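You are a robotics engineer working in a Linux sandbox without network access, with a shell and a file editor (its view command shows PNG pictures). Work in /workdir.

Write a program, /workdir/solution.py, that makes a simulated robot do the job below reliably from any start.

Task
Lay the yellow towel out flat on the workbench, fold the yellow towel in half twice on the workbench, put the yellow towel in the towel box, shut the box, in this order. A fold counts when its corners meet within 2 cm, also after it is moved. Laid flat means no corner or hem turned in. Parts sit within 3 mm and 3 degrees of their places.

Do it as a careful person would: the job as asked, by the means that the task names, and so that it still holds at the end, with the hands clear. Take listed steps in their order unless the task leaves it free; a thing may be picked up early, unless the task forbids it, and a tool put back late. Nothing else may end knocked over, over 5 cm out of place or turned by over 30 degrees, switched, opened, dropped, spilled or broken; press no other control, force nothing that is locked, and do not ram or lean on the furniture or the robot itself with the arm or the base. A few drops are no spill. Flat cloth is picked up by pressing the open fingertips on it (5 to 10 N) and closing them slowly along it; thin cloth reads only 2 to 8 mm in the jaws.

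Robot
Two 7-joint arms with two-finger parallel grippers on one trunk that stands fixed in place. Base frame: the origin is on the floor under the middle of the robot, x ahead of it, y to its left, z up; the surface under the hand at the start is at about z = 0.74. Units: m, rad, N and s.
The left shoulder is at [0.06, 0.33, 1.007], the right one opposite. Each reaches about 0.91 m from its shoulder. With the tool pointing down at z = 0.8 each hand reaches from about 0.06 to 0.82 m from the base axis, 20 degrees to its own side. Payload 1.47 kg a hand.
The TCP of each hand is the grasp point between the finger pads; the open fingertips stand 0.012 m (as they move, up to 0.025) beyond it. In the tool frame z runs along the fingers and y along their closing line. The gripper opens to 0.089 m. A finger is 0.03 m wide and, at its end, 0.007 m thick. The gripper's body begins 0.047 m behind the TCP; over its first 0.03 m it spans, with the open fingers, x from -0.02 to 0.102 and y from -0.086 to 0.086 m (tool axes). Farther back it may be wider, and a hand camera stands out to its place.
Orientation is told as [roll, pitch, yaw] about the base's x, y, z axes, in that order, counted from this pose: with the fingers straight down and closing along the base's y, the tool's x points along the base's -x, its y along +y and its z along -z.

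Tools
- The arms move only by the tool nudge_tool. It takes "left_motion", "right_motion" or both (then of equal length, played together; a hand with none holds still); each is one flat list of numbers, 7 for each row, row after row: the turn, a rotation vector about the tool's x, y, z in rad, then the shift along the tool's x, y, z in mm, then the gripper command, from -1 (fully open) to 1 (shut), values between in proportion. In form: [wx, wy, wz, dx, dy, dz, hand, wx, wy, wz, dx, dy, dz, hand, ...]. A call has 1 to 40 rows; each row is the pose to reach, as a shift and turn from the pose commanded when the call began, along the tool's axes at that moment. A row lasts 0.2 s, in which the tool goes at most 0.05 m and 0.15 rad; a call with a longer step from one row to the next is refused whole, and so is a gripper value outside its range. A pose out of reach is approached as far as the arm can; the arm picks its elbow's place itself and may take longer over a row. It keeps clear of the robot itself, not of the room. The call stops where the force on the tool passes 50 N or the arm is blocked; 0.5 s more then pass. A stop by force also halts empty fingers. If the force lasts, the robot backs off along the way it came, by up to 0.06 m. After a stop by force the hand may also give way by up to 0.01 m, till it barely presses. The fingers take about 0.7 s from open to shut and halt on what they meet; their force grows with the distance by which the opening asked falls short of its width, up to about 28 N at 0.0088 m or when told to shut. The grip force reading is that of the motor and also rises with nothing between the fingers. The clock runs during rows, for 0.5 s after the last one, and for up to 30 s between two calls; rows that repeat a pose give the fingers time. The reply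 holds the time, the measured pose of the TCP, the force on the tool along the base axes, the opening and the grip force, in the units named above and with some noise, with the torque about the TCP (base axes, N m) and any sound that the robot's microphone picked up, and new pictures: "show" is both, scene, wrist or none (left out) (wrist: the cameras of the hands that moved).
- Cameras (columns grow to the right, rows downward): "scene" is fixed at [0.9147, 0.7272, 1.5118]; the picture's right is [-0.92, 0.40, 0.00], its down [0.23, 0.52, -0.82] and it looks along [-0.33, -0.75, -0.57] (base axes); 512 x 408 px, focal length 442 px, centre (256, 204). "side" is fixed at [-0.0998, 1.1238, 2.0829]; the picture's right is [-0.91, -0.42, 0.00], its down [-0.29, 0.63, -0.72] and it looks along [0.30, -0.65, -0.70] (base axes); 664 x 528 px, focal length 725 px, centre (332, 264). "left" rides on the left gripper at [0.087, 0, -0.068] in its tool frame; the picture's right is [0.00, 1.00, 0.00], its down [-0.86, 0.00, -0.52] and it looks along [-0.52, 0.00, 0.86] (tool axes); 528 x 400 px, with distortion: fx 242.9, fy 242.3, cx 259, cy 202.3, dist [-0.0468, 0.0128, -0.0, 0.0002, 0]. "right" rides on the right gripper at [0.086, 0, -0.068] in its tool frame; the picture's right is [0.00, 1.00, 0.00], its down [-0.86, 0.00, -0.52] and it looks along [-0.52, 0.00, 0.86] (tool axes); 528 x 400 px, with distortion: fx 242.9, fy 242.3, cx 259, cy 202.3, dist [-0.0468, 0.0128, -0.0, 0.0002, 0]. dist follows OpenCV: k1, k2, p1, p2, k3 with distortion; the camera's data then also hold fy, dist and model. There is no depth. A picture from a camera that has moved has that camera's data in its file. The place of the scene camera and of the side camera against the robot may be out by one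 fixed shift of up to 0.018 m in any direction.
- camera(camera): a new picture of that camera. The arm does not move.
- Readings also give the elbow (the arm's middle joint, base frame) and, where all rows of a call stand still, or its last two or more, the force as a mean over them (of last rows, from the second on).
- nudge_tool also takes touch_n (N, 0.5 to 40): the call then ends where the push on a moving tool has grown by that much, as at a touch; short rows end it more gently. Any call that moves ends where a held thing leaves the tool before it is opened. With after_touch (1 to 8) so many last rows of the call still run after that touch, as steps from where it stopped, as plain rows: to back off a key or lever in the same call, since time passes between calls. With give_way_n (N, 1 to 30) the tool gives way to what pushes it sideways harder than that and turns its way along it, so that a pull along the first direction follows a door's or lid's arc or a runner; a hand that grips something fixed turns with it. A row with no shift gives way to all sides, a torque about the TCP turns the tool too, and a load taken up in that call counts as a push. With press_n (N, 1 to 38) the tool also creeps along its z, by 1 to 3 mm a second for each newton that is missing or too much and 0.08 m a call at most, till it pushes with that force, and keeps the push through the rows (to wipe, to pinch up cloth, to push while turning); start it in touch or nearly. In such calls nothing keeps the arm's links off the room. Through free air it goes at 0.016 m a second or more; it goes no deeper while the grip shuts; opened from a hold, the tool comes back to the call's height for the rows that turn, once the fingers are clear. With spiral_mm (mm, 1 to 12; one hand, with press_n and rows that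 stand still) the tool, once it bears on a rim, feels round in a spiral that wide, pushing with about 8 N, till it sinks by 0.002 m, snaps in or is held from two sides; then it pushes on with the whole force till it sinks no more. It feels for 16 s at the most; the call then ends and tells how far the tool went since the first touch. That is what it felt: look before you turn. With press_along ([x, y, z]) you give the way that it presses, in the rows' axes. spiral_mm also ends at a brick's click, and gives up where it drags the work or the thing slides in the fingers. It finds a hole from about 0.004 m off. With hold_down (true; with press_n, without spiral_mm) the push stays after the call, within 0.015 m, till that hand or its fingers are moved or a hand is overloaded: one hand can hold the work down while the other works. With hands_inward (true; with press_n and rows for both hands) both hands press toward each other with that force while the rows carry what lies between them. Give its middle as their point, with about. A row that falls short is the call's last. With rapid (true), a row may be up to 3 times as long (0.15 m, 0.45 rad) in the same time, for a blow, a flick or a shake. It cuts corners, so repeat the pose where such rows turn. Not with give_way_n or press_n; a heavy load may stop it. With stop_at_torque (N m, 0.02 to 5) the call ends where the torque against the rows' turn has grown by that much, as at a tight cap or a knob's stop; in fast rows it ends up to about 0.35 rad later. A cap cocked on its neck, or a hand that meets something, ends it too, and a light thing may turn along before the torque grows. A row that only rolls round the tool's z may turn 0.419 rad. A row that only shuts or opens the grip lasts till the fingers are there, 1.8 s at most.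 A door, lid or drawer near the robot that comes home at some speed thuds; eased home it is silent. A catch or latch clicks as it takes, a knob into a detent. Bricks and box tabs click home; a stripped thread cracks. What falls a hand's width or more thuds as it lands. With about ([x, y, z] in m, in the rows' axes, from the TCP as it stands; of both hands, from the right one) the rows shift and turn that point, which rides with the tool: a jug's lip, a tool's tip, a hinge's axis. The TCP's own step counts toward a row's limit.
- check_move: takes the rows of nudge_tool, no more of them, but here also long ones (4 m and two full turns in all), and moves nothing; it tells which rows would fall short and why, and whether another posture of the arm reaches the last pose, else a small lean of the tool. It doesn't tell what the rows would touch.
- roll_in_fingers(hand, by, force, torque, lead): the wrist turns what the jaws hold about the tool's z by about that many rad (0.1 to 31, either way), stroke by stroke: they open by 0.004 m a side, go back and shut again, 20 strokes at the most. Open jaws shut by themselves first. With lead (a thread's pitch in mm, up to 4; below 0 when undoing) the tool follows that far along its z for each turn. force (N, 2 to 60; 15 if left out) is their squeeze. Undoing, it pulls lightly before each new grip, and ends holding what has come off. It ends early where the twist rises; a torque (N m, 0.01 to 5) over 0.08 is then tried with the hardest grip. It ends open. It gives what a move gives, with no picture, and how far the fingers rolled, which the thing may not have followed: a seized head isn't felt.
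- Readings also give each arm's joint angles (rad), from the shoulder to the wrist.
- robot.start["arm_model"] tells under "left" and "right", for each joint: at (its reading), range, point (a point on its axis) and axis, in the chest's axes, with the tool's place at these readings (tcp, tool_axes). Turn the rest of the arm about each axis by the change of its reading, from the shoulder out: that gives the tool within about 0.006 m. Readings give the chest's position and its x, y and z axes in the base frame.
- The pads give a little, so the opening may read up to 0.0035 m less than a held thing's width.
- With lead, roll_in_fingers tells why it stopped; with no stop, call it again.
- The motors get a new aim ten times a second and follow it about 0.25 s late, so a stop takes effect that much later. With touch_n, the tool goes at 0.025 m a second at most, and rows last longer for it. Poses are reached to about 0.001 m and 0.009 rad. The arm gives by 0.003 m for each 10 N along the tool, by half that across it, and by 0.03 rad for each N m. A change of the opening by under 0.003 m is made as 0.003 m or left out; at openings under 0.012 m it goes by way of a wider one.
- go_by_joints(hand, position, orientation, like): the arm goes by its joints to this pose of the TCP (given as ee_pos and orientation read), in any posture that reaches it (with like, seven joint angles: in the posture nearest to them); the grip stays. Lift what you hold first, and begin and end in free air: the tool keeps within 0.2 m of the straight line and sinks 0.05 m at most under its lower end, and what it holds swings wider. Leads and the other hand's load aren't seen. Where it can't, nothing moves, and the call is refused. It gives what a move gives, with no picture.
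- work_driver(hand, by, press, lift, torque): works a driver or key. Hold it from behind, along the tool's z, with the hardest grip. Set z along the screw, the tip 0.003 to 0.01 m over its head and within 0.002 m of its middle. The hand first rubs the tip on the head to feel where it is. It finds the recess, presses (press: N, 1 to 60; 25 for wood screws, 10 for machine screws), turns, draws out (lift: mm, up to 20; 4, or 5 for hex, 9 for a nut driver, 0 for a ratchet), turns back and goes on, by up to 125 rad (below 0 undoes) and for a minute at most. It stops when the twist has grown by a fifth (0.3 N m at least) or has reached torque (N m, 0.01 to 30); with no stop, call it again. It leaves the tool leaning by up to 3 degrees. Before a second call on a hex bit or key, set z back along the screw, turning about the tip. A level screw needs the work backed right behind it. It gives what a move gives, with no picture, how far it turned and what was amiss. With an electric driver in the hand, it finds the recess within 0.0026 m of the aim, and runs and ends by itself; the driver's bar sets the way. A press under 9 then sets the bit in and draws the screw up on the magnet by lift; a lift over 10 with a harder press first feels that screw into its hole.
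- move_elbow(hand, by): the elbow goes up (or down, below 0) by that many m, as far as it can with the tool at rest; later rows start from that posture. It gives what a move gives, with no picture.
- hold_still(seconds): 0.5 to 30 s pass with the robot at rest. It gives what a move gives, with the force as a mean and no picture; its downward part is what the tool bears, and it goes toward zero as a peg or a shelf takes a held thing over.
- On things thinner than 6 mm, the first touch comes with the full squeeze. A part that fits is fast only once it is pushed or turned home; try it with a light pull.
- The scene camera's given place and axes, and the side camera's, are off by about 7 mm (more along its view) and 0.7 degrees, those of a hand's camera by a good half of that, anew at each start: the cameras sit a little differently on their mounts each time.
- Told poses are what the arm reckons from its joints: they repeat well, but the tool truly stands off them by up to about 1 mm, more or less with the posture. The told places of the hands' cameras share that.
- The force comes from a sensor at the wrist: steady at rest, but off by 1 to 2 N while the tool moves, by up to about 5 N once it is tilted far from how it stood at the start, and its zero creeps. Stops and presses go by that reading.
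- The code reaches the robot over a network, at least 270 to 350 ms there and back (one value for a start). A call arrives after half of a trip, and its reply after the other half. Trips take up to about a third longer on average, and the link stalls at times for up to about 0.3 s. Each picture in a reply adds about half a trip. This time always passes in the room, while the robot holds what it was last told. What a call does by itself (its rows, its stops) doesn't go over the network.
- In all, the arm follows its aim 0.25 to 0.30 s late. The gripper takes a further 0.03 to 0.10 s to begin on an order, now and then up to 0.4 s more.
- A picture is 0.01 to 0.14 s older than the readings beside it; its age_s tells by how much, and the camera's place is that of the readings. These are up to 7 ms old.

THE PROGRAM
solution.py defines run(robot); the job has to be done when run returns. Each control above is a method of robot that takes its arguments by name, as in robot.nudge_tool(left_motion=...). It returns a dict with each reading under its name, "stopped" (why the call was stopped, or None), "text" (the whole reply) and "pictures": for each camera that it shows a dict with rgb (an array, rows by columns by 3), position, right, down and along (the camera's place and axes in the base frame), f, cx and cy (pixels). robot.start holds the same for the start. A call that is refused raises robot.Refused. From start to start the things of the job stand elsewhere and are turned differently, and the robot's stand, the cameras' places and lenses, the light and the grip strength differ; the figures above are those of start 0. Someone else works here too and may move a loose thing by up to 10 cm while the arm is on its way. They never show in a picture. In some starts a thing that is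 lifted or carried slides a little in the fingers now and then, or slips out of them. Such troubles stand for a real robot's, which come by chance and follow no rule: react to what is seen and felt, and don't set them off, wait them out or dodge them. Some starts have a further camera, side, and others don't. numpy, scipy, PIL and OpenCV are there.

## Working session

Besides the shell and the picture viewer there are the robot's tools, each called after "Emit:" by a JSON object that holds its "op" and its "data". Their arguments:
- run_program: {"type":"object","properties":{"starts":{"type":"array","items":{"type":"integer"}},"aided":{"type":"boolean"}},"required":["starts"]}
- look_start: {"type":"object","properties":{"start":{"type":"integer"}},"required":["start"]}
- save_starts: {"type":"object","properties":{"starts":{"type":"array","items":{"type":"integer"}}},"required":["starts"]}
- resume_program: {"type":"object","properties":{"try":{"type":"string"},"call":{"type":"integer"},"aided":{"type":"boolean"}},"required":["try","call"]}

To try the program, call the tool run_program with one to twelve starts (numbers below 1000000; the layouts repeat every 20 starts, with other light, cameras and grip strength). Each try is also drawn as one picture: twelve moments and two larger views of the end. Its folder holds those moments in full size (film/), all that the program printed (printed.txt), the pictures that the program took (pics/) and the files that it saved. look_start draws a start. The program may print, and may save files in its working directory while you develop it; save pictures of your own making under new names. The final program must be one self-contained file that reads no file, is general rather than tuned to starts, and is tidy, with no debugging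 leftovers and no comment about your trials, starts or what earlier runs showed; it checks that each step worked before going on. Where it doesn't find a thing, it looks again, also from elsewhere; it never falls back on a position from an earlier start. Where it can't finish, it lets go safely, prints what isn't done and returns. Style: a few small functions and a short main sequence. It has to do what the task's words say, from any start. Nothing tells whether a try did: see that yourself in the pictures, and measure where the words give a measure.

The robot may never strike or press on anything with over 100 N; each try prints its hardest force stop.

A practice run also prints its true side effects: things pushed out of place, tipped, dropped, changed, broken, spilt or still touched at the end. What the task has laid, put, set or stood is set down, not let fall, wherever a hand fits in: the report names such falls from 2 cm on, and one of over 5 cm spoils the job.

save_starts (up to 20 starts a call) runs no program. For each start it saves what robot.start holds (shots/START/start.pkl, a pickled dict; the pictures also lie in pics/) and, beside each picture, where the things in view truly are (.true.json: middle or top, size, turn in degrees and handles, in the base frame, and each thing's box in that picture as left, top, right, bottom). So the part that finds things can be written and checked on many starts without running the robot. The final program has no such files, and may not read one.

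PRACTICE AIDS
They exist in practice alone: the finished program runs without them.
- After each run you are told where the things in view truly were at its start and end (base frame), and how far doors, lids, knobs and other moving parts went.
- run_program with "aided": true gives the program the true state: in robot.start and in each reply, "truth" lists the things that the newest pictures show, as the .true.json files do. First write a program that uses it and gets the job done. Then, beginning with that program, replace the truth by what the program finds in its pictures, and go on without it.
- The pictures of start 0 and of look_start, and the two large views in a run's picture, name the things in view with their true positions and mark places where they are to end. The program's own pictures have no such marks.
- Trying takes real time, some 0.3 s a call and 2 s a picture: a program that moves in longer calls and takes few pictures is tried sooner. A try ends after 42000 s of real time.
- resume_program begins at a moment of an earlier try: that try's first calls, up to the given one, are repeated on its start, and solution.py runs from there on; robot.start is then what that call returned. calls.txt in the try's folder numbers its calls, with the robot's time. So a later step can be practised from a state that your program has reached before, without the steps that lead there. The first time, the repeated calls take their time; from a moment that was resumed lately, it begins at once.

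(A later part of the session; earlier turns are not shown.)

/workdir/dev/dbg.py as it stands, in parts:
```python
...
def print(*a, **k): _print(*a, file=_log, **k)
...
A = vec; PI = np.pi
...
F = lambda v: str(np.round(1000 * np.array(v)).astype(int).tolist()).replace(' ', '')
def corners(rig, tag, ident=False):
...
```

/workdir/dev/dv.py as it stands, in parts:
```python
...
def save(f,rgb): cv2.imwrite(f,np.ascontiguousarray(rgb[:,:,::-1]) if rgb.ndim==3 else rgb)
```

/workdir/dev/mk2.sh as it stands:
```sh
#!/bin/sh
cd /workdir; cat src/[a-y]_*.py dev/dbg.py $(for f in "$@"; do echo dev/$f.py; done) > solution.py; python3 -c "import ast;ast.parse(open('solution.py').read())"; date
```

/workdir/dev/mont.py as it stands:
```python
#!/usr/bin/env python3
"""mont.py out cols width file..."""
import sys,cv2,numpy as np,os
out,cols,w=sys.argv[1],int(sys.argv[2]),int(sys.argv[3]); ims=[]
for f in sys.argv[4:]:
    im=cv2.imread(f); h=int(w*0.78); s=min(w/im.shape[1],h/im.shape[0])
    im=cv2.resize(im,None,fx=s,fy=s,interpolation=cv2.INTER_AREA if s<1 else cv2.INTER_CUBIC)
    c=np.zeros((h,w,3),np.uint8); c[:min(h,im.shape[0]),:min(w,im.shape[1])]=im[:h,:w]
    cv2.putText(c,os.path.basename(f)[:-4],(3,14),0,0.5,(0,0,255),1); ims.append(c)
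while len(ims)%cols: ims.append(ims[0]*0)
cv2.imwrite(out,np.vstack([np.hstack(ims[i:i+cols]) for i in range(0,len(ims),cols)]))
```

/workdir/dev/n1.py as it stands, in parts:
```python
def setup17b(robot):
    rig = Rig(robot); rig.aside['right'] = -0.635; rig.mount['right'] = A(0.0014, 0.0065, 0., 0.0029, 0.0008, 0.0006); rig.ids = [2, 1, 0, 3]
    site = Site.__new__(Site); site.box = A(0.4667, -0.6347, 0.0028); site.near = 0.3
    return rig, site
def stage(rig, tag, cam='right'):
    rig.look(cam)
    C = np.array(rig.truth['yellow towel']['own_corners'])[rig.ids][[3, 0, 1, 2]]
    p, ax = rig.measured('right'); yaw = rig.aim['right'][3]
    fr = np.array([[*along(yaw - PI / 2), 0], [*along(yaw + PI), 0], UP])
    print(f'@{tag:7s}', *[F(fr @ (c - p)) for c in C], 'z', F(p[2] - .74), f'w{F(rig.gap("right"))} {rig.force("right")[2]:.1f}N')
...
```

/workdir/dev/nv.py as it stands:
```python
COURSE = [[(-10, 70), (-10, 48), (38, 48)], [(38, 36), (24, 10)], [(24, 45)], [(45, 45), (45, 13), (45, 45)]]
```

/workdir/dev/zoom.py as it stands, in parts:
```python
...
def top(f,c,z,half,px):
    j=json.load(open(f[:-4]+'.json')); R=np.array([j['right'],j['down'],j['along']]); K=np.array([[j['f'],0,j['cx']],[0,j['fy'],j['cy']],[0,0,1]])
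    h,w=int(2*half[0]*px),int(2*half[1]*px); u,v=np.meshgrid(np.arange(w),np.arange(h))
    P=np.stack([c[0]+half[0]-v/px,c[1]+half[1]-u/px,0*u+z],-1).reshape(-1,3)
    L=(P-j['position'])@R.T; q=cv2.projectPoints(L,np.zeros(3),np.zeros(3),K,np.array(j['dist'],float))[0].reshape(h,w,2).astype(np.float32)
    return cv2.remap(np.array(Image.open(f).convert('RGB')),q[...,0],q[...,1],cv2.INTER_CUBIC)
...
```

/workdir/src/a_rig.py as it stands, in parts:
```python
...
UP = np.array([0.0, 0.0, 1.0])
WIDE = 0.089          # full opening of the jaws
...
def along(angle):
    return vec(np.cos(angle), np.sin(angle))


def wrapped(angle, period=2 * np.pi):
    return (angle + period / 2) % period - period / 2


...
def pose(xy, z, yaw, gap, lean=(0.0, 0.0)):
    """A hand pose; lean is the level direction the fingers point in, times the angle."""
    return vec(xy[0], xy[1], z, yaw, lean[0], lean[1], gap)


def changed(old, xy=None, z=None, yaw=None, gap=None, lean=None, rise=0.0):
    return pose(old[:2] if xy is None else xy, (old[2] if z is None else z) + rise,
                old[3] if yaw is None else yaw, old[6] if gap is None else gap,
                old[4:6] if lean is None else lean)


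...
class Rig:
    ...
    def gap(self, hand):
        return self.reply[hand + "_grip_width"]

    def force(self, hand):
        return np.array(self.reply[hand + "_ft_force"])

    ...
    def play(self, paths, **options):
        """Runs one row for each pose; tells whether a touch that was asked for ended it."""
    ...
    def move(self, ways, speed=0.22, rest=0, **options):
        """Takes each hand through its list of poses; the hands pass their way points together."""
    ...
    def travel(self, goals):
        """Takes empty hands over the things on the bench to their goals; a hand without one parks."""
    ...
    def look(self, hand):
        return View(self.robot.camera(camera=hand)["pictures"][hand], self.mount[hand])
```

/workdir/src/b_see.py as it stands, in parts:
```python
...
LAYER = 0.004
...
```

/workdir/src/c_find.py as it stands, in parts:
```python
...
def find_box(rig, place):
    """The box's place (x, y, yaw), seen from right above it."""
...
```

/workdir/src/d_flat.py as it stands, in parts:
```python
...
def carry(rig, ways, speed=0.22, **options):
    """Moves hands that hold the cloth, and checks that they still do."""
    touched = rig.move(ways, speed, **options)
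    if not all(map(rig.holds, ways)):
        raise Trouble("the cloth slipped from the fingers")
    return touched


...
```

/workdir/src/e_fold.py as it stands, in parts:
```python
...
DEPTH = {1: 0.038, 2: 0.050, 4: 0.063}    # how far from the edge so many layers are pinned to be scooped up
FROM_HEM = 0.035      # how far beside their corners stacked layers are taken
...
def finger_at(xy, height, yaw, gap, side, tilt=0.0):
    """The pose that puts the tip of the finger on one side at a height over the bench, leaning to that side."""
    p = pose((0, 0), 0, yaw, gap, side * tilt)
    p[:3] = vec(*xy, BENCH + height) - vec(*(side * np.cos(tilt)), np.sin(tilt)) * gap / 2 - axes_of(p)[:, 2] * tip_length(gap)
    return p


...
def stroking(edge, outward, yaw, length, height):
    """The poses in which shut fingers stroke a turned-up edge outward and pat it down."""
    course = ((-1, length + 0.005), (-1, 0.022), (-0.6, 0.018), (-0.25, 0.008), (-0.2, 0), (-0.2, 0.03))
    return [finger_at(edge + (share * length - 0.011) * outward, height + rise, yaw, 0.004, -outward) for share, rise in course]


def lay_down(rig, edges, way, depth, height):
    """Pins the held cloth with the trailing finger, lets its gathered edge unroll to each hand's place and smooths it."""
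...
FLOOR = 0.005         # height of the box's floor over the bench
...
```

```bash
cd /workdir && python3 - <<'EOF'
from PIL import Image, ImageEnhance
import numpy as np,glob
fs=[f'runs/052_start17/pics/{n}_right.png' for n in (163,165,168,174,176,178)]
ims=[]
for f in fs:
    im=Image.open(f).convert('RGB').crop((170,150,350,370)).resize((540,660),Image.BICUBIC)
    a=(np.array(im)/255.)**0.65*255; ims.append(a.astype(np.uint8))
Image.fromarray(np.vstack([np.hstack(ims[:3]),np.hstack(ims[3:])])).resize((1350,1100)).save('v/m.png')
EOF
```

```text
(no output)
```

View /workdir/v/m.png

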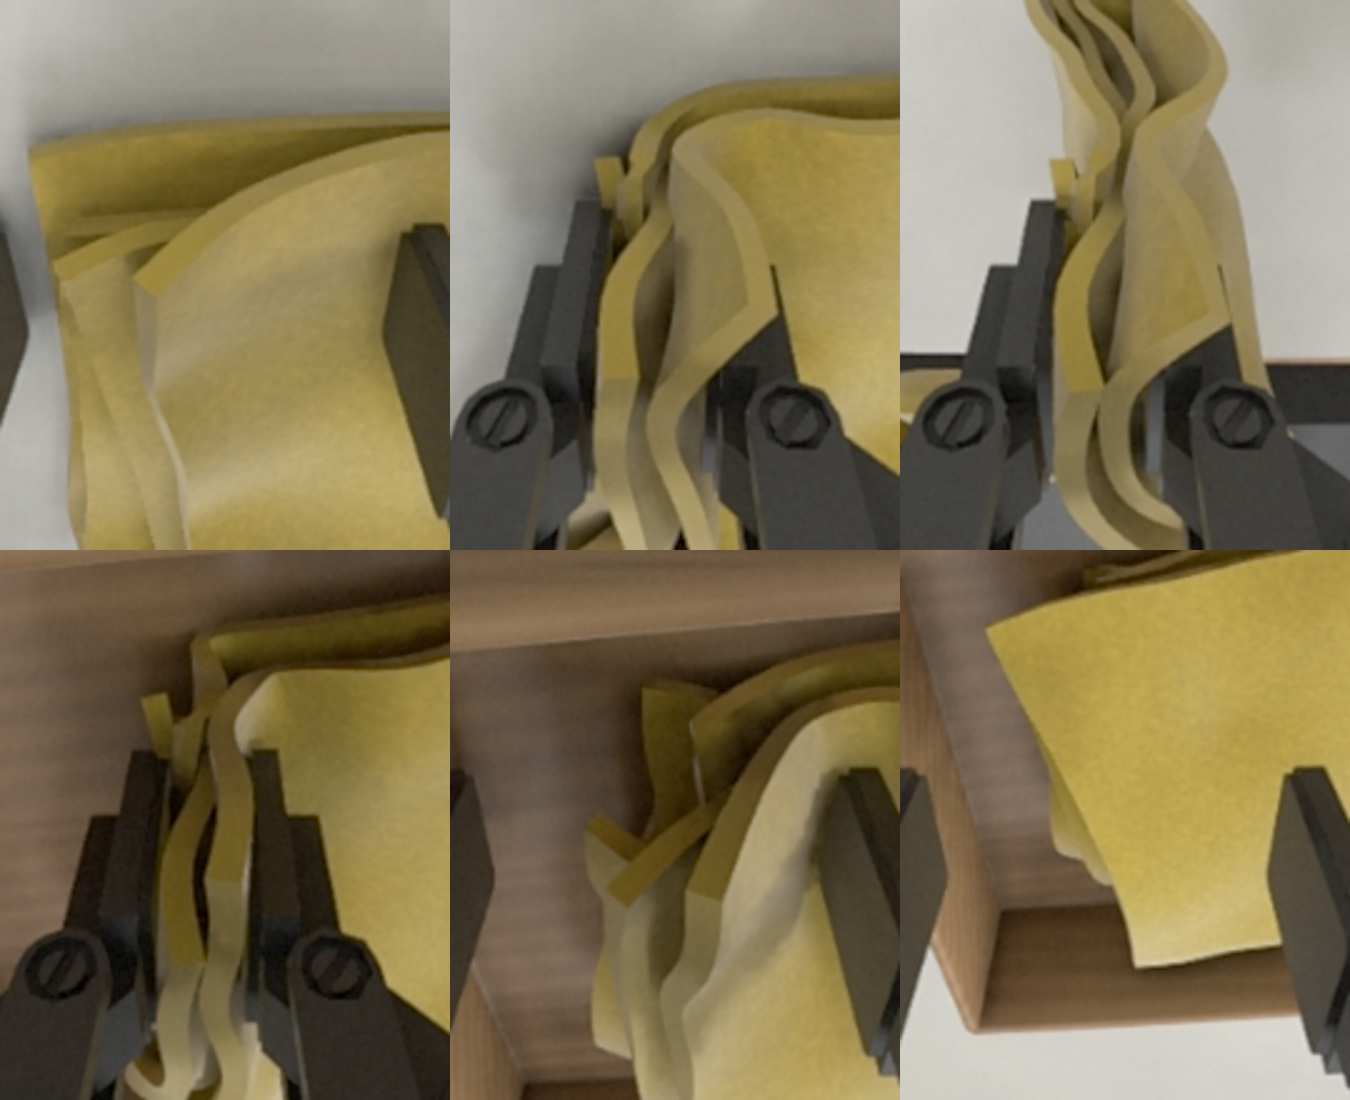

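```bash
cd /workdir && echo 'FROM_HEM = 0.02' > dev/nv.py; dev/mk2.sh n1 nv
```

```text
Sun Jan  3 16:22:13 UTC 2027
```

Emit:
{"op": "resume_program", "data": {"try": "051_start17", "call": 120, "aided": true}}

```text
start 17: the program ran to its end; ended at 360 s after 26 calls; force stops 0; side effects: none; picture: runs/054_start17/film.png
truly, at the start (base frame, m): yellow towel middle [0.717, 0.131, 0.762], its own corners [[0.72, 0.07, 0.76], [0.839, 0.151, 0.796], [0.663, 0.25, 0.776], [0.591, 0.086, 0.747]], 33% lying open; workbench top [0.647, -0.295, 0.74], turned -90.0 degrees; towel box top [0.467, -0.635, 0.745], turned -90.0 degrees; towel box lid middle [0.422, 0.105, 0.757], turned -2.0 degrees; drip tray middle [0.716, 0.128, 0.754], turned -113.0 degrees
truly, at the end (base frame, m): yellow towel middle [0.454, -0.635, 0.761], its own corners [[0.562, -0.687, 0.766], [0.557, -0.674, 0.759], [0.554, -0.671, 0.754], [0.561, -0.681, 0.748]], 25% lying open; workbench top [0.647, -0.295, 0.74], turned -90.0 degrees; towel box top [0.467, -0.635, 0.745], turned -90.0 degrees; towel box lid middle [0.422, 0.105, 0.757], turned -2.0 degrees; towel box middle [0.467, -0.635, 0.767], turned -90.0 degrees
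```

```bash
cd /workdir && cat > dev/z6.py <<'EOF'
from PIL import Image
import numpy as np,glob,sys
fs=sorted(glob.glob(f'/workdir/runs/{sys.argv[1]}_*/pics/*_right.png'),key=lambda f:int(f.split('/')[-1].split('_')[0]))
ims=[]
for k in map(int,sys.argv[2:]):
    im=Image.open(fs[k]).convert('RGB').crop((150,90,420,370)).resize((405,420),Image.BICUBIC)
    ims.append(((np.array(im)/255.)**0.65*255).astype(np.uint8))
Image.fromarray(np.hstack(ims)).save('/workdir/v/m.png')
EOF
grep "^@\|!!\|Trying" runs/054_start17/log.txt | cut -c1-200; python3 dev/z6.py 054 -9 -7 -4 -1
```

```text
@1       [96,22,-305] [91,9,-301] [93,11,-292] [85,21,-284] z 311 w89 0.5N
@2       [29,17,-38] [24,4,-34] [26,6,-25] [18,15,-17] z 44 w71 0.4N
@3       [29,15,-17] [23,3,-13] [24,6,-2] [10,18,12] z 23 w72 9.4N
@4       [2,10,-12] [4,0,-3] [11,8,19] [0,22,19] z 33 w14 13.8N
@  jaws [14]
@5       [5,10,-11] [5,1,-1] [6,8,21] [-3,22,18] z 240 w13 -0.3N
@6       [4,13,-11] [4,0,-1] [4,2,21] [-3,17,18] z 251 w12 0.1N
@7       [4,13,-12] [5,-1,-2] [4,2,21] [-3,17,18] z 58 w12 0.6N
@  jaws end [12]
@8       [4,14,-11] [5,0,-2] [4,3,21] [-3,18,18] z 47 w12 4.0N
@9       [24,4,-19] [16,-4,-17] [17,2,-10] [12,19,-2] z 37 w67 5.1N
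@10      [29,1,-91] [19,-9,-87] [23,-4,-78] [22,10,-67] z 104 w66 0.1N
@11      [19,0,-68] [12,-9,-62] [15,-7,-57] [21,6,-50] z 76 w3 0.2N
@boxend A2 [-10,-7,6] B2 [-7,-4,11] B1 [6,1,18] MAX 18 zA1 5 top 38 t=359
```

View /workdir/v/m.png

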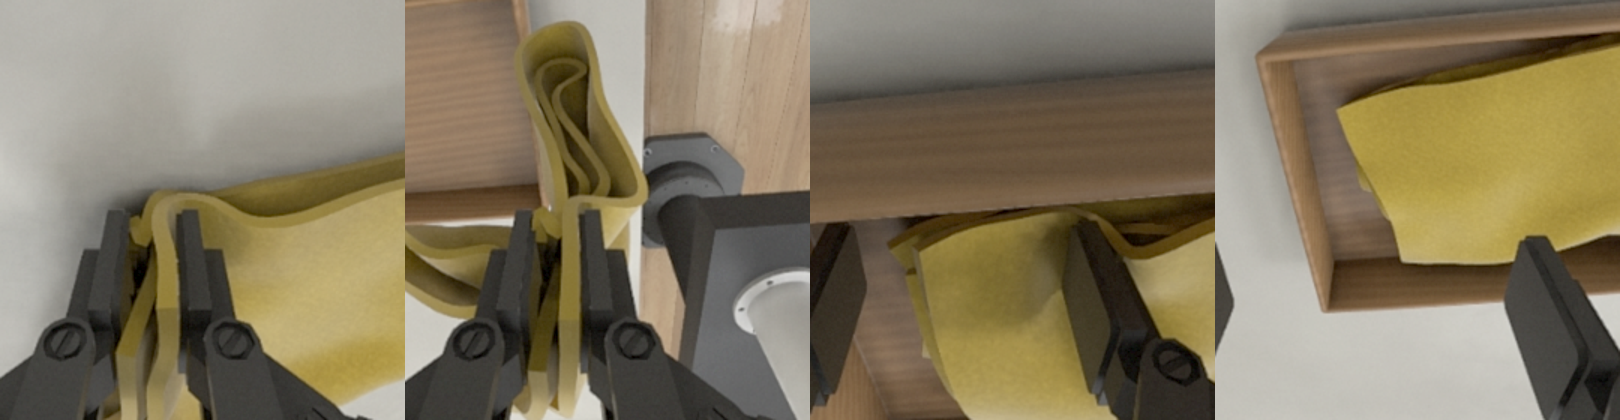

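```bash
cd /workdir && python3 - <<'EOF'
import sys,glob,numpy as np
sys.path.insert(0,'dev')
from zoom import top
from PIL import Image
ims=[]
for r,k in (('051',-3),('052',-1),('054',-1)):
    fs=sorted(glob.glob(f'runs/{r}_start17/pics/*_right.png'),key=lambda f:int(f.split('/')[-1].split('_')[0]))
    ims.append(top(fs[k],(.467,-.635),.772,(.15,.125),1300))
Image.fromarray(np.hstack(ims)).save('v/m.png')
EOF
```

```text
(no output)
```

View /workdir/v/m.png

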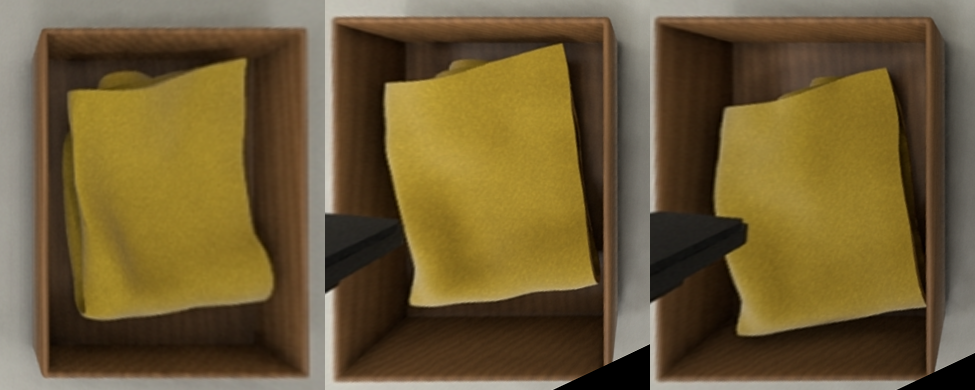

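```bash
cd /workdir && ls runs/054_start17/film | tr '\n' ' '; sed -n '121,146p' runs/054_start17/calls.txt | tr '\n' ';'; python3 -c "
from PIL import Image; import glob
print([Image.open(f).size for f in sorted(glob.glob('runs/054_start17/film/*'))][:3])"; python3 dev/mont.py v/m.png 3 528 $(ls runs/054_start17/pics/*_right.png | tail -8 | head -6)
```

```text
00_315s.png 01_315s.png 02_335s.png 03_335s.png 04_335s.png 05_335s.png 06_357s.png 07_357s.png 08_357s.png 09_357s.png 10_360s.png 11_360s.png 121 316.3 s camera;122 317.7 s nudge_tool;123 318.1 s camera;124 321.8 s go_by_joints;125 325.1 s nudge_tool;126 325.4 s camera;127 327.8 s nudge_tool;128 328.3 s camera;129 331.4 s nudge_tool;130 331.8 s camera;131 334.8 s nudge_tool;132 335.1 s camera;133 339.7 s nudge_tool;134 340.1 s camera;135 344.7 s nudge_tool;136 345.1 s camera;137 346.6 s nudge_tool;138 347.0 s camera;139 349.4 s nudge_tool;140 349.8 s camera;141 351.9 s nudge_tool;142 352.3 s camera;143 356.6 s nudge_tool;144 357.0 s camera;145 359.4 s nudge_tool;146 359.8 s camera;[(640, 400), (640, 400), (640, 400)]
```

View /workdir/v/m.png

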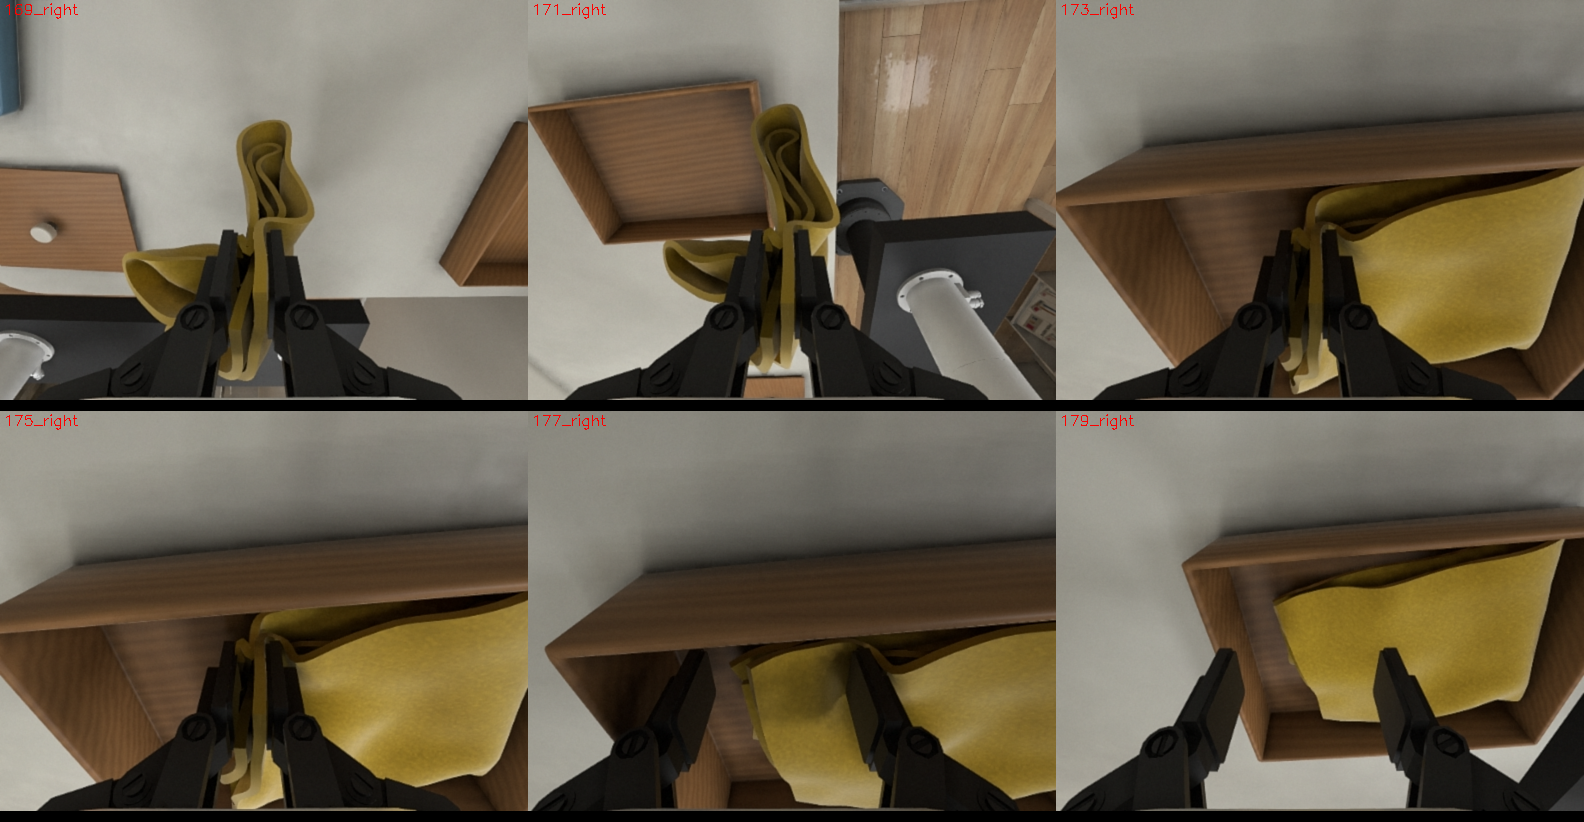

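```bash
cd /workdir && python3 - <<'EOF'
from PIL import Image
import numpy as np
a=Image.open('runs/054_start17/film/03_335s.png').convert('RGB'); b=Image.open('runs/052_start17/film/03_335s.png').convert('RGB') if __import__('os').path.exists('runs/052_start17/film/03_335s.png') else a
Image.fromarray(np.hstack([np.array(a),np.array(b)])).save('v/m.png')
EOF
```

```text
(no output)
```

View /workdir/v/m.png

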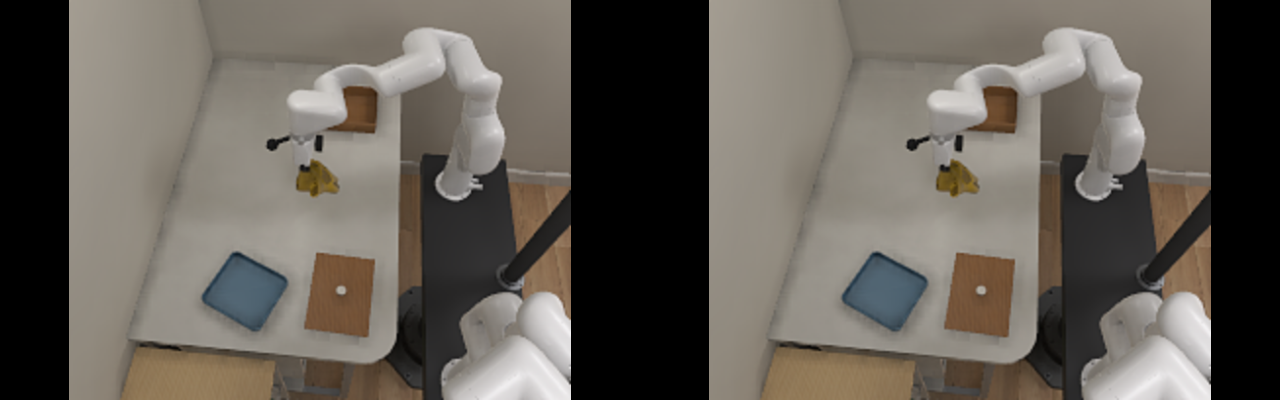

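```bash
cd /workdir && cat > dev/n3.py <<'EOF'
def run(robot):
    rig, site = setup17b(robot); box = site.box
    ahead, right = along(box[2]), along(box[2] - np.pi / 2)
    edge = box[:2] + 0.102 * ahead + (0.07 - FROM_HEM) * right
    pin = edge - (DEPTH[4] + 0.002) * ahead
    course = [finger_at(pin - a / 1000 * ahead - b / 1000 * right, FLOOR + h / 1000, box[2] - 1.5 * np.pi, 0, -ahead) for a, b, h in COURSE]
    carry(rig, {"right": course[:1]}, 0.18, rest=2)
    carry(rig, {"right": course[1:-2]}, 0.1); stage(rig, 'mid')
    carry(rig, {"right": course[-2:]}, 0.1); stage(rig, 'over')
    lay_down(rig, {"right": edge}, ahead, DEPTH[4], FLOOR + 4 * LAYER)
    find_box(rig, box)
    rig.travel({'right': pose(box[:2] + (0.16, 0.0), 0.93, -PI, WIDE, lean=(-0.15, 0))}); rig.look('right')
EOF
cat > dev/z7.py <<'EOF'
import sys,glob,numpy as np
sys.path.insert(0,'/workdir/dev')
from zoom import top
from PIL import Image
rows=[]
for r in sys.argv[1:]:
    fs=sorted(glob.glob(f'/workdir/runs/{r}_*/pics/*_right.png'),key=lambda f:int(f.split('/')[-1].split('_')[0]))
    im=lambda f:((np.array(Image.open(f).convert('RGB').crop((64,0,464,300)).resize((400,300)))/255.)**.7*255).astype(np.uint8)
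    rows.append(np.hstack([im(fs[-4]),top(fs[-2],(.467,-.635),.772,(.15,.125),1000),im(fs[-1])]))
Image.fromarray(np.vstack(rows)).save('/workdir/v/m.png')
EOF
printf 'FROM_HEM = 0.02\nCOURSE = [(185,130,220),(175,122,170),(135,95,110),(85,60,75),(22,18,45),(0,0,28)]\n' > dev/nv.py; dev/mk2.sh n1 n3 nv
```

```text
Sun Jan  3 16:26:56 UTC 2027
```

Emit:
{"op": "resume_program", "data": {"try": "054_start17", "call": 132, "aided": true}}

```text
start 17: the program ran to its end; ended at 367 s after 13 calls; force stops 0; side effects: none; picture: runs/055_start17/film.png
truly, at the start (base frame, m): yellow towel middle [0.717, 0.131, 0.762], its own corners [[0.72, 0.07, 0.76], [0.839, 0.151, 0.796], [0.663, 0.25, 0.776], [0.591, 0.086, 0.747]], 33% lying open; workbench top [0.647, -0.295, 0.74], turned -90.0 degrees; towel box top [0.467, -0.635, 0.745], turned -90.0 degrees; towel box lid middle [0.422, 0.105, 0.757], turned -2.0 degrees; drip tray middle [0.716, 0.128, 0.754], turned -113.0 degrees
truly, at the end (base frame, m): yellow towel middle [0.475, -0.636, 0.76], its own corners [[0.574, -0.703, 0.776], [0.573, -0.687, 0.761], [0.57, -0.682, 0.751], [0.549, -0.706, 0.748]], 25% lying open; workbench top [0.647, -0.295, 0.74], turned -90.0 degrees; towel box top [0.467, -0.635, 0.745], turned -90.0 degrees; towel box lid middle [0.422, 0.105, 0.757], turned -2.0 degrees; towel box middle [0.467, -0.635, 0.767], turned -90.0 degrees
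```

```bash
cd /workdir && grep "^@\|!!\|Trying" runs/055_start17/log.txt | cut -c1-200; python3 dev/z7.py 055
```

```text
@mid     [4,13,-11] [5,-1,-2] [4,3,21] [-3,17,18] z 104 w12 0.6N
@over    [4,13,-11] [4,0,-1] [4,3,21] [-3,17,18] z 57 w12 0.6N
@  jaws end [12]
@box    A2 [-24,21,3] B2 [-19,24,13] B1 [-3,25,28] MAX 32 zA1 5 top 40 t=362
```

View /workdir/v/m.png

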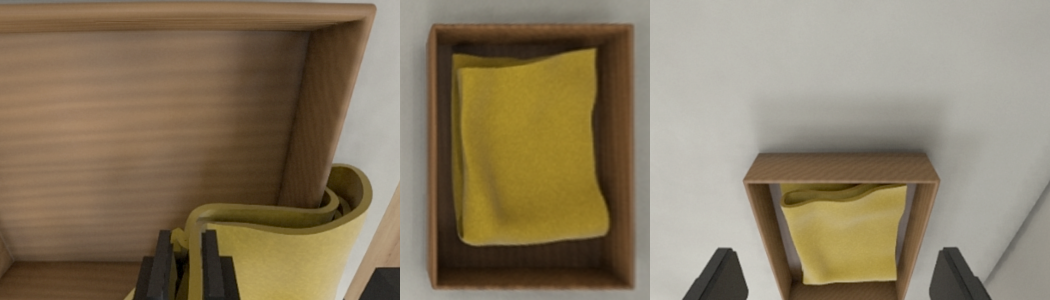

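```bash
cd /workdir && sed -n '133,146p' runs/055_start17/calls.txt | tr '\n' ';'; cat > dev/n4.py <<'EOF'
def run(robot):
    rig, site = setup17b(robot); box = site.box
    way, right = along(box[2]), along(box[2] - np.pi / 2)
    edge = box[:2] + 0.102 * way + (0.07 - 0.02) * right
    pin = edge - (DEPTH[4] + 0.002) * way; yaw = box[2] - 1.5 * PI
    rig.aim['right'][3] = yaw + wrapped(rig.aim['right'][3] - yaw)
    def st(tag):
        rig.look('right'); C = np.array(rig.truth['yellow towel']['own_corners'])[rig.ids][[3, 0, 1, 2]]
        fr = np.array([[*way, 0], [*right, 0], UP])
        print(f'@{tag:18s}', *[F(fr @ (c - (*pin, .745))) for c in C], f'w{F(rig.gap("right"))} {rig.force("right")[2]:.1f}N')
    at = lambda x, h, gap, tilt=0: finger_at(pin + x / 1000 * way, FLOOR + h / 1000, yaw, gap / 1000, -way, tilt)
    for leg in LEGS:
        if leg[0] == 'p': rig.play({'right': [at(*p) for p in leg[1:]]})
        else: rig.move({'right': [at(*p) for p in leg[1:]]}, leg[0])
        st(str(leg[-1]).replace(' ', ''))
    rig.move({"right": stroking(edge - 0.005 * way, way, yaw, DEPTH[4] + 0.005, FLOOR + 4 * LAYER)}, speed=0.07)
    rig.travel({'right': changed(rig.aim['right'], z=0.9, gap=WIDE)}); rig.look('right'); corners(rig, 'boxend')
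EOF
printf "LEGS = [[.04,(0,21,0)],['p',(-4,18,16),(-4,18,26)],['p',(-4,18,36)],['p',(-4,18,46)],['p',(-4,18,56)],['p',(-4,18,66)],[.08,(-6,87,66)]]\n" > dev/nv.py; dev/mk2.sh n1 n4 nv
```

```text
133 339.3 s nudge_tool;134 342.4 s nudge_tool;135 342.8 s camera;136 345.4 s nudge_tool;137 345.8 s camera;138 347.4 s nudge_tool;139 349.5 s nudge_tool;140 351.4 s nudge_tool;141 355.6 s nudge_tool;142 362.0 s nudge_tool;143 362.4 s camera;144 366.3 s nudge_tool;145 366.6 s camera;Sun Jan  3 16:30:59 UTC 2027
```

Emit:
{"op": "resume_program", "data": {"try": "055_start17", "call": 137, "aided": true}}

```text
start 17: the program ran to its end; ended at 368 s after 17 calls; force stops 0; side effects: none; picture: runs/056_start17/film.png
truly, at the start (base frame, m): yellow towel middle [0.717, 0.131, 0.762], its own corners [[0.72, 0.07, 0.76], [0.839, 0.151, 0.796], [0.663, 0.25, 0.776], [0.591, 0.086, 0.747]], 33% lying open; workbench top [0.647, -0.295, 0.74], turned -90.0 degrees; towel box top [0.467, -0.635, 0.745], turned -90.0 degrees; towel box lid middle [0.422, 0.105, 0.757], turned -2.0 degrees; drip tray middle [0.716, 0.128, 0.754], turned -113.0 degrees
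truly, at the end (base frame, m): yellow towel middle [0.462, -0.631, 0.758], its own corners [[0.554, -0.705, 0.769], [0.556, -0.694, 0.76], [0.56, -0.686, 0.756], [0.559, -0.704, 0.75]], 26% lying open; workbench top [0.647, -0.295, 0.74], turned -90.0 degrees; towel box top [0.467, -0.635, 0.745], turned -90.0 degrees; towel box lid middle [0.422, 0.105, 0.757], turned -2.0 degrees; towel box middle [0.467, -0.635, 0.767], turned -90.0 degrees
```

```bash
cd /workdir && grep "^@\|!!\|Trying" runs/056_start17/log.txt | cut -c1-200; python3 - <<'EOF'
from PIL import Image
import numpy as np,glob
fs=sorted(glob.glob('/workdir/runs/056_*/pics/*_right.png'),key=lambda f:int(f.split('/')[-1].split('_')[0]))
ims=[((np.array(Image.open(f).convert('RGB').crop((185,185,335,335)).resize((330,330),Image.BICUBIC))/255.)**0.6*255).astype(np.uint8) for f in fs[-7:-2]]
Image.fromarray(np.hstack(ims)).save('/workdir/v/m.png')
EOF
```

```text
@(0,21,0)           [4,13,35] [4,-1,45] [4,3,67] [-3,17,64] w12 1.2N
@(-4,18,26)         [18,13,29] [19,-1,41] [17,4,58] [4,20,57] w26 1.0N
@(-4,18,36)         [28,12,31] [27,-1,43] [26,7,52] [17,23,54] w36 0.6N
@(-4,18,46)         [38,18,21] [38,-2,33] [39,8,41] [34,21,43] w46 1.0N
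@(-4,18,56)         [49,20,10] [47,1,23] [46,8,29] [41,21,36] w56 0.6N
@(-4,18,66)         [50,20,6] [47,2,22] [46,9,28] [41,21,35] w66 0.9N
@(-6,87,66)         [51,20,6] [48,2,22] [47,9,28] [41,21,38] w66 0.4N
@boxend A2 [-18,1,6] B2 [-10,-3,10] B1 [1,-5,19] MAX 20 zA1 7 top 40 t=367
```

View /workdir/v/m.png

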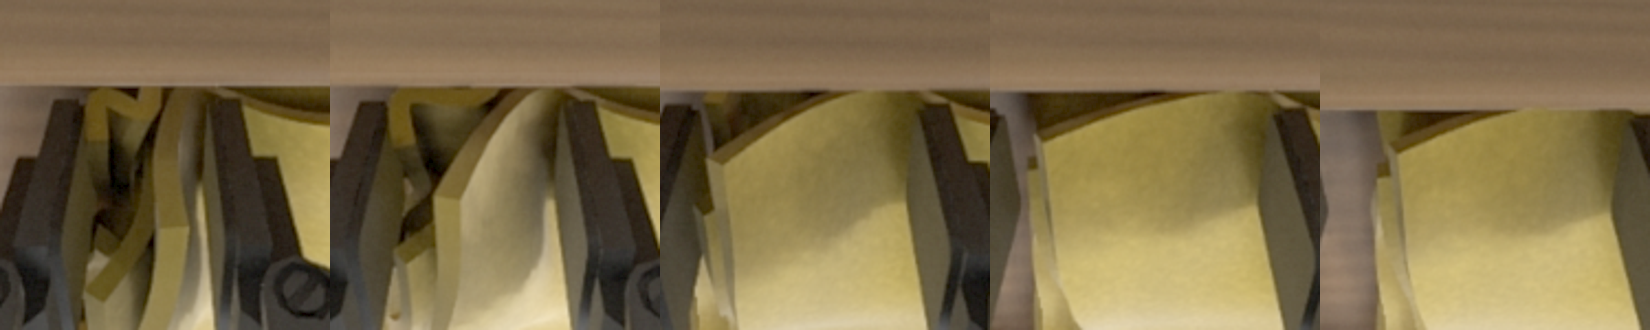

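```bash
cd /workdir && printf "LEGS = [[.04,(0,21,0)],['p',*[(-4,18,g) for g in range(16,67,10)]],[.08,(-6,87,66)]]\n" > dev/nv.py; dev/mk2.sh n1 n4 nv
```

```text
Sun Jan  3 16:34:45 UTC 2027
```

Emit:
{"op": "resume_program", "data": {"try": "055_start17", "call": 137, "aided": true}}

```text
start 17: the program ran to its end; ended at 360 s after 9 calls; force stops 0; side effects: none; picture: runs/057_start17/film.png
truly, at the start (base frame, m): yellow towel middle [0.717, 0.131, 0.762], its own corners [[0.72, 0.07, 0.76], [0.839, 0.151, 0.796], [0.663, 0.25, 0.776], [0.591, 0.086, 0.747]], 33% lying open; workbench top [0.647, -0.295, 0.74], turned -90.0 degrees; towel box top [0.467, -0.635, 0.745], turned -90.0 degrees; towel box lid middle [0.422, 0.105, 0.757], turned -2.0 degrees; drip tray middle [0.716, 0.128, 0.754], turned -113.0 degrees
truly, at the end (base frame, m): yellow towel middle [0.462, -0.631, 0.758], its own corners [[0.553, -0.705, 0.768], [0.556, -0.694, 0.76], [0.559, -0.686, 0.755], [0.56, -0.704, 0.75]], 26% lying open; workbench top [0.647, -0.295, 0.74], turned -90.0 degrees; towel box top [0.467, -0.635, 0.745], turned -90.0 degrees; towel box lid middle [0.422, 0.105, 0.757], turned -2.0 degrees; towel box middle [0.467, -0.635, 0.767], turned -90.0 degrees
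```

```bash
cd /workdir && printf "LEGS = [[.04,(0,16,0)],['p',*[(-4,13,g) for g in np.linspace(16,66,16)]],[.08,(-6,87,66)]]\n" > dev/nv.py; dev/mk2.sh n1 n4 nv
```

```text
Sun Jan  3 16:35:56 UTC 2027
```

Emit:
{"op": "resume_program", "data": {"try": "055_start17", "call": 137, "aided": true}}

```text
start 17: the program ran to its end; ended at 362 s after 9 calls; force stops 0; side effects: none; picture: runs/058_start17/film.png
truly, at the start (base frame, m): yellow towel middle [0.717, 0.131, 0.762], its own corners [[0.72, 0.07, 0.76], [0.839, 0.151, 0.796], [0.663, 0.25, 0.776], [0.591, 0.086, 0.747]], 33% lying open; workbench top [0.647, -0.295, 0.74], turned -90.0 degrees; towel box top [0.467, -0.635, 0.745], turned -90.0 degrees; towel box lid middle [0.422, 0.105, 0.757], turned -2.0 degrees; drip tray middle [0.716, 0.128, 0.754], turned -113.0 degrees
truly, at the end (base frame, m): yellow towel middle [0.476, -0.636, 0.76], its own corners [[0.576, -0.702, 0.776], [0.574, -0.687, 0.76], [0.571, -0.681, 0.75], [0.55, -0.706, 0.748]], 25% lying open; workbench top [0.647, -0.295, 0.74], turned -90.0 degrees; towel box top [0.467, -0.635, 0.745], turned -90.0 degrees; towel box lid middle [0.422, 0.105, 0.757], turned -2.0 degrees; towel box middle [0.467, -0.635, 0.767], turned -90.0 degrees
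```

```bash
cd /workdir && grep -h "^@\|!!\|Trying" runs/05[78]_start17/log.txt | cut -c1-200
```

```text
@(0,21,0)           [4,13,34] [4,-1,44] [4,3,67] [-3,17,63] w12 1.1N
@(-4,18,66)         [50,21,9] [47,1,22] [47,8,28] [41,21,36] w66 0.9N
@(-6,87,66)         [51,21,8] [48,1,21] [47,9,28] [41,21,38] w66 0.3N
@boxend A2 [-18,-1,5] B2 [-10,-4,10] B1 [1,-7,18] MAX 20 zA1 7 top 40 t=360
@(0,16,0)           [4,13,30] [5,0,40] [4,4,63] [-3,17,60] w12 2.4N
@(-4,13,np.float64(66.0)) [37,13,14] [30,-1,34] [27,9,45] [18,25,47] w66 3.7N
@(-6,87,66)         [37,22,4] [40,5,22] [41,8,37] [37,22,44] w66 0.3N
@boxend A2 [-25,21,2] B2 [-19,24,12] B1 [-4,26,28] MAX 33 zA1 5 top 40 t=361
```

```bash
cd /workdir && python3 - <<'EOF'
s=open('dev/n4.py').read()
a=s.index('    way, right ='); b=s.index('    def st(')
s=s[:a]+'''    now = rig.aim['right']; yaw = now[3]; way = along(yaw - PI / 2); right = along(yaw + PI)
    pin = now[:2]; edge = pin + (DEPTH[4] + 0.002) * way
'''+s[b:]
s=s.replace("str(leg[-1]).replace(' ', '')","F(A(*leg[-1]) / 1000)")
open('dev/n4.py','w').write(s)
EOF
printf "LEGS = [[.04,(0,26,0)],['p',*[(-4,24,g) for g in range(16,67,10)]],[.08,(-6,87,66)]]\n" > dev/nv.py; dev/mk2.sh n1 n4 nv
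```

```text
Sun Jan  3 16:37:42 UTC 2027
```

Emit:
{"op": "resume_program", "data": {"try": "055_start17", "call": 137, "aided": true}}

```text
start 17: the program ran to its end; ended at 360 s after 9 calls; force stops 0; side effects: none; picture: runs/059_start17/film.png
truly, at the start (base frame, m): yellow towel middle [0.717, 0.131, 0.762], its own corners [[0.72, 0.07, 0.76], [0.839, 0.151, 0.796], [0.663, 0.25, 0.776], [0.591, 0.086, 0.747]], 33% lying open; workbench top [0.647, -0.295, 0.74], turned -90.0 degrees; towel box top [0.467, -0.635, 0.745], turned -90.0 degrees; towel box lid middle [0.422, 0.105, 0.757], turned -2.0 degrees; drip tray middle [0.716, 0.128, 0.754], turned -113.0 degrees
truly, at the end (base frame, m): yellow towel middle [0.462, -0.632, 0.758], its own corners [[0.553, -0.705, 0.77], [0.556, -0.694, 0.761], [0.56, -0.688, 0.755], [0.558, -0.708, 0.751]], 26% lying open; workbench top [0.647, -0.295, 0.74], turned -90.0 degrees; towel box top [0.467, -0.635, 0.745], turned -90.0 degrees; towel box lid middle [0.422, 0.105, 0.757], turned -2.0 degrees; towel box middle [0.467, -0.635, 0.767], turned -90.0 degrees
```

```bash
cd /workdir && printf "LEGS = [[.04,(0,23,0)],['p',*[(-4,21,g) for g in range(16,67,10)]],[.08,(-6,87,66)]]\n" > dev/nv.py; dev/mk2.sh n1 n4 nv
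```

```text
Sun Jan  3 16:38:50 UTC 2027
```

Emit:
{"op": "resume_program", "data": {"try": "052_start17", "call": 136, "aided": true}}

```text
start 17: the program ran to its end; ended at 359 s after 9 calls; force stops 0; side effects: none; picture: runs/060_start17/film.png
truly, at the start (base frame, m): yellow towel middle [0.717, 0.131, 0.762], its own corners [[0.72, 0.07, 0.76], [0.839, 0.151, 0.796], [0.663, 0.25, 0.776], [0.591, 0.086, 0.747]], 33% lying open; workbench top [0.647, -0.295, 0.74], turned -90.0 degrees; towel box top [0.467, -0.635, 0.745], turned -90.0 degrees; towel box lid middle [0.422, 0.105, 0.757], turned -2.0 degrees; drip tray middle [0.716, 0.128, 0.754], turned -113.0 degrees
truly, at the end (base frame, m): yellow towel middle [0.461, -0.631, 0.761], its own corners [[0.568, -0.686, 0.768], [0.564, -0.673, 0.762], [0.562, -0.667, 0.754], [0.57, -0.678, 0.749]], 26% lying open; workbench top [0.647, -0.295, 0.74], turned -90.0 degrees; towel box top [0.467, -0.635, 0.745], turned -90.0 degrees; towel box lid middle [0.422, 0.105, 0.757], turned -2.0 degrees; towel box middle [0.467, -0.635, 0.767], turned -90.0 degrees
```

```bash
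cd /workdir && grep -h "^@\|!!\|Trying" runs/059_start17/log.txt runs/060_start17/log.txt | cut -c1-200
```

```text
@[0,26,0]           [4,13,39] [4,0,49] [4,3,71] [-3,17,68] w12 0.5N
@[-4,24,66]         [51,24,7] [51,4,18] [48,10,27] [41,22,37] w66 0.4N
@[-6,87,66]         [51,24,7] [51,4,18] [48,10,27] [41,22,37] w66 0.0N
@boxend A2 [-20,2,4] B2 [-14,-2,10] B1 [-3,-5,19] MAX 20 zA1 8 top 40 t=359
@[0,23,0]           [7,30,27] [5,11,30] [0,16,70] [-3,28,67] w13 2.2N
@[-4,21,66]         [64,10,4] [54,0,9] [58,6,22] [56,20,30] w66 0.7N
@[-6,87,66]         [64,10,4] [54,0,9] [58,6,20] [57,19,28] w66 0.3N
@boxend A2 [-11,-8,5] B2 [-5,-6,13] B1 [8,-2,19] MAX 20 zA1 6 top 42 t=358
```

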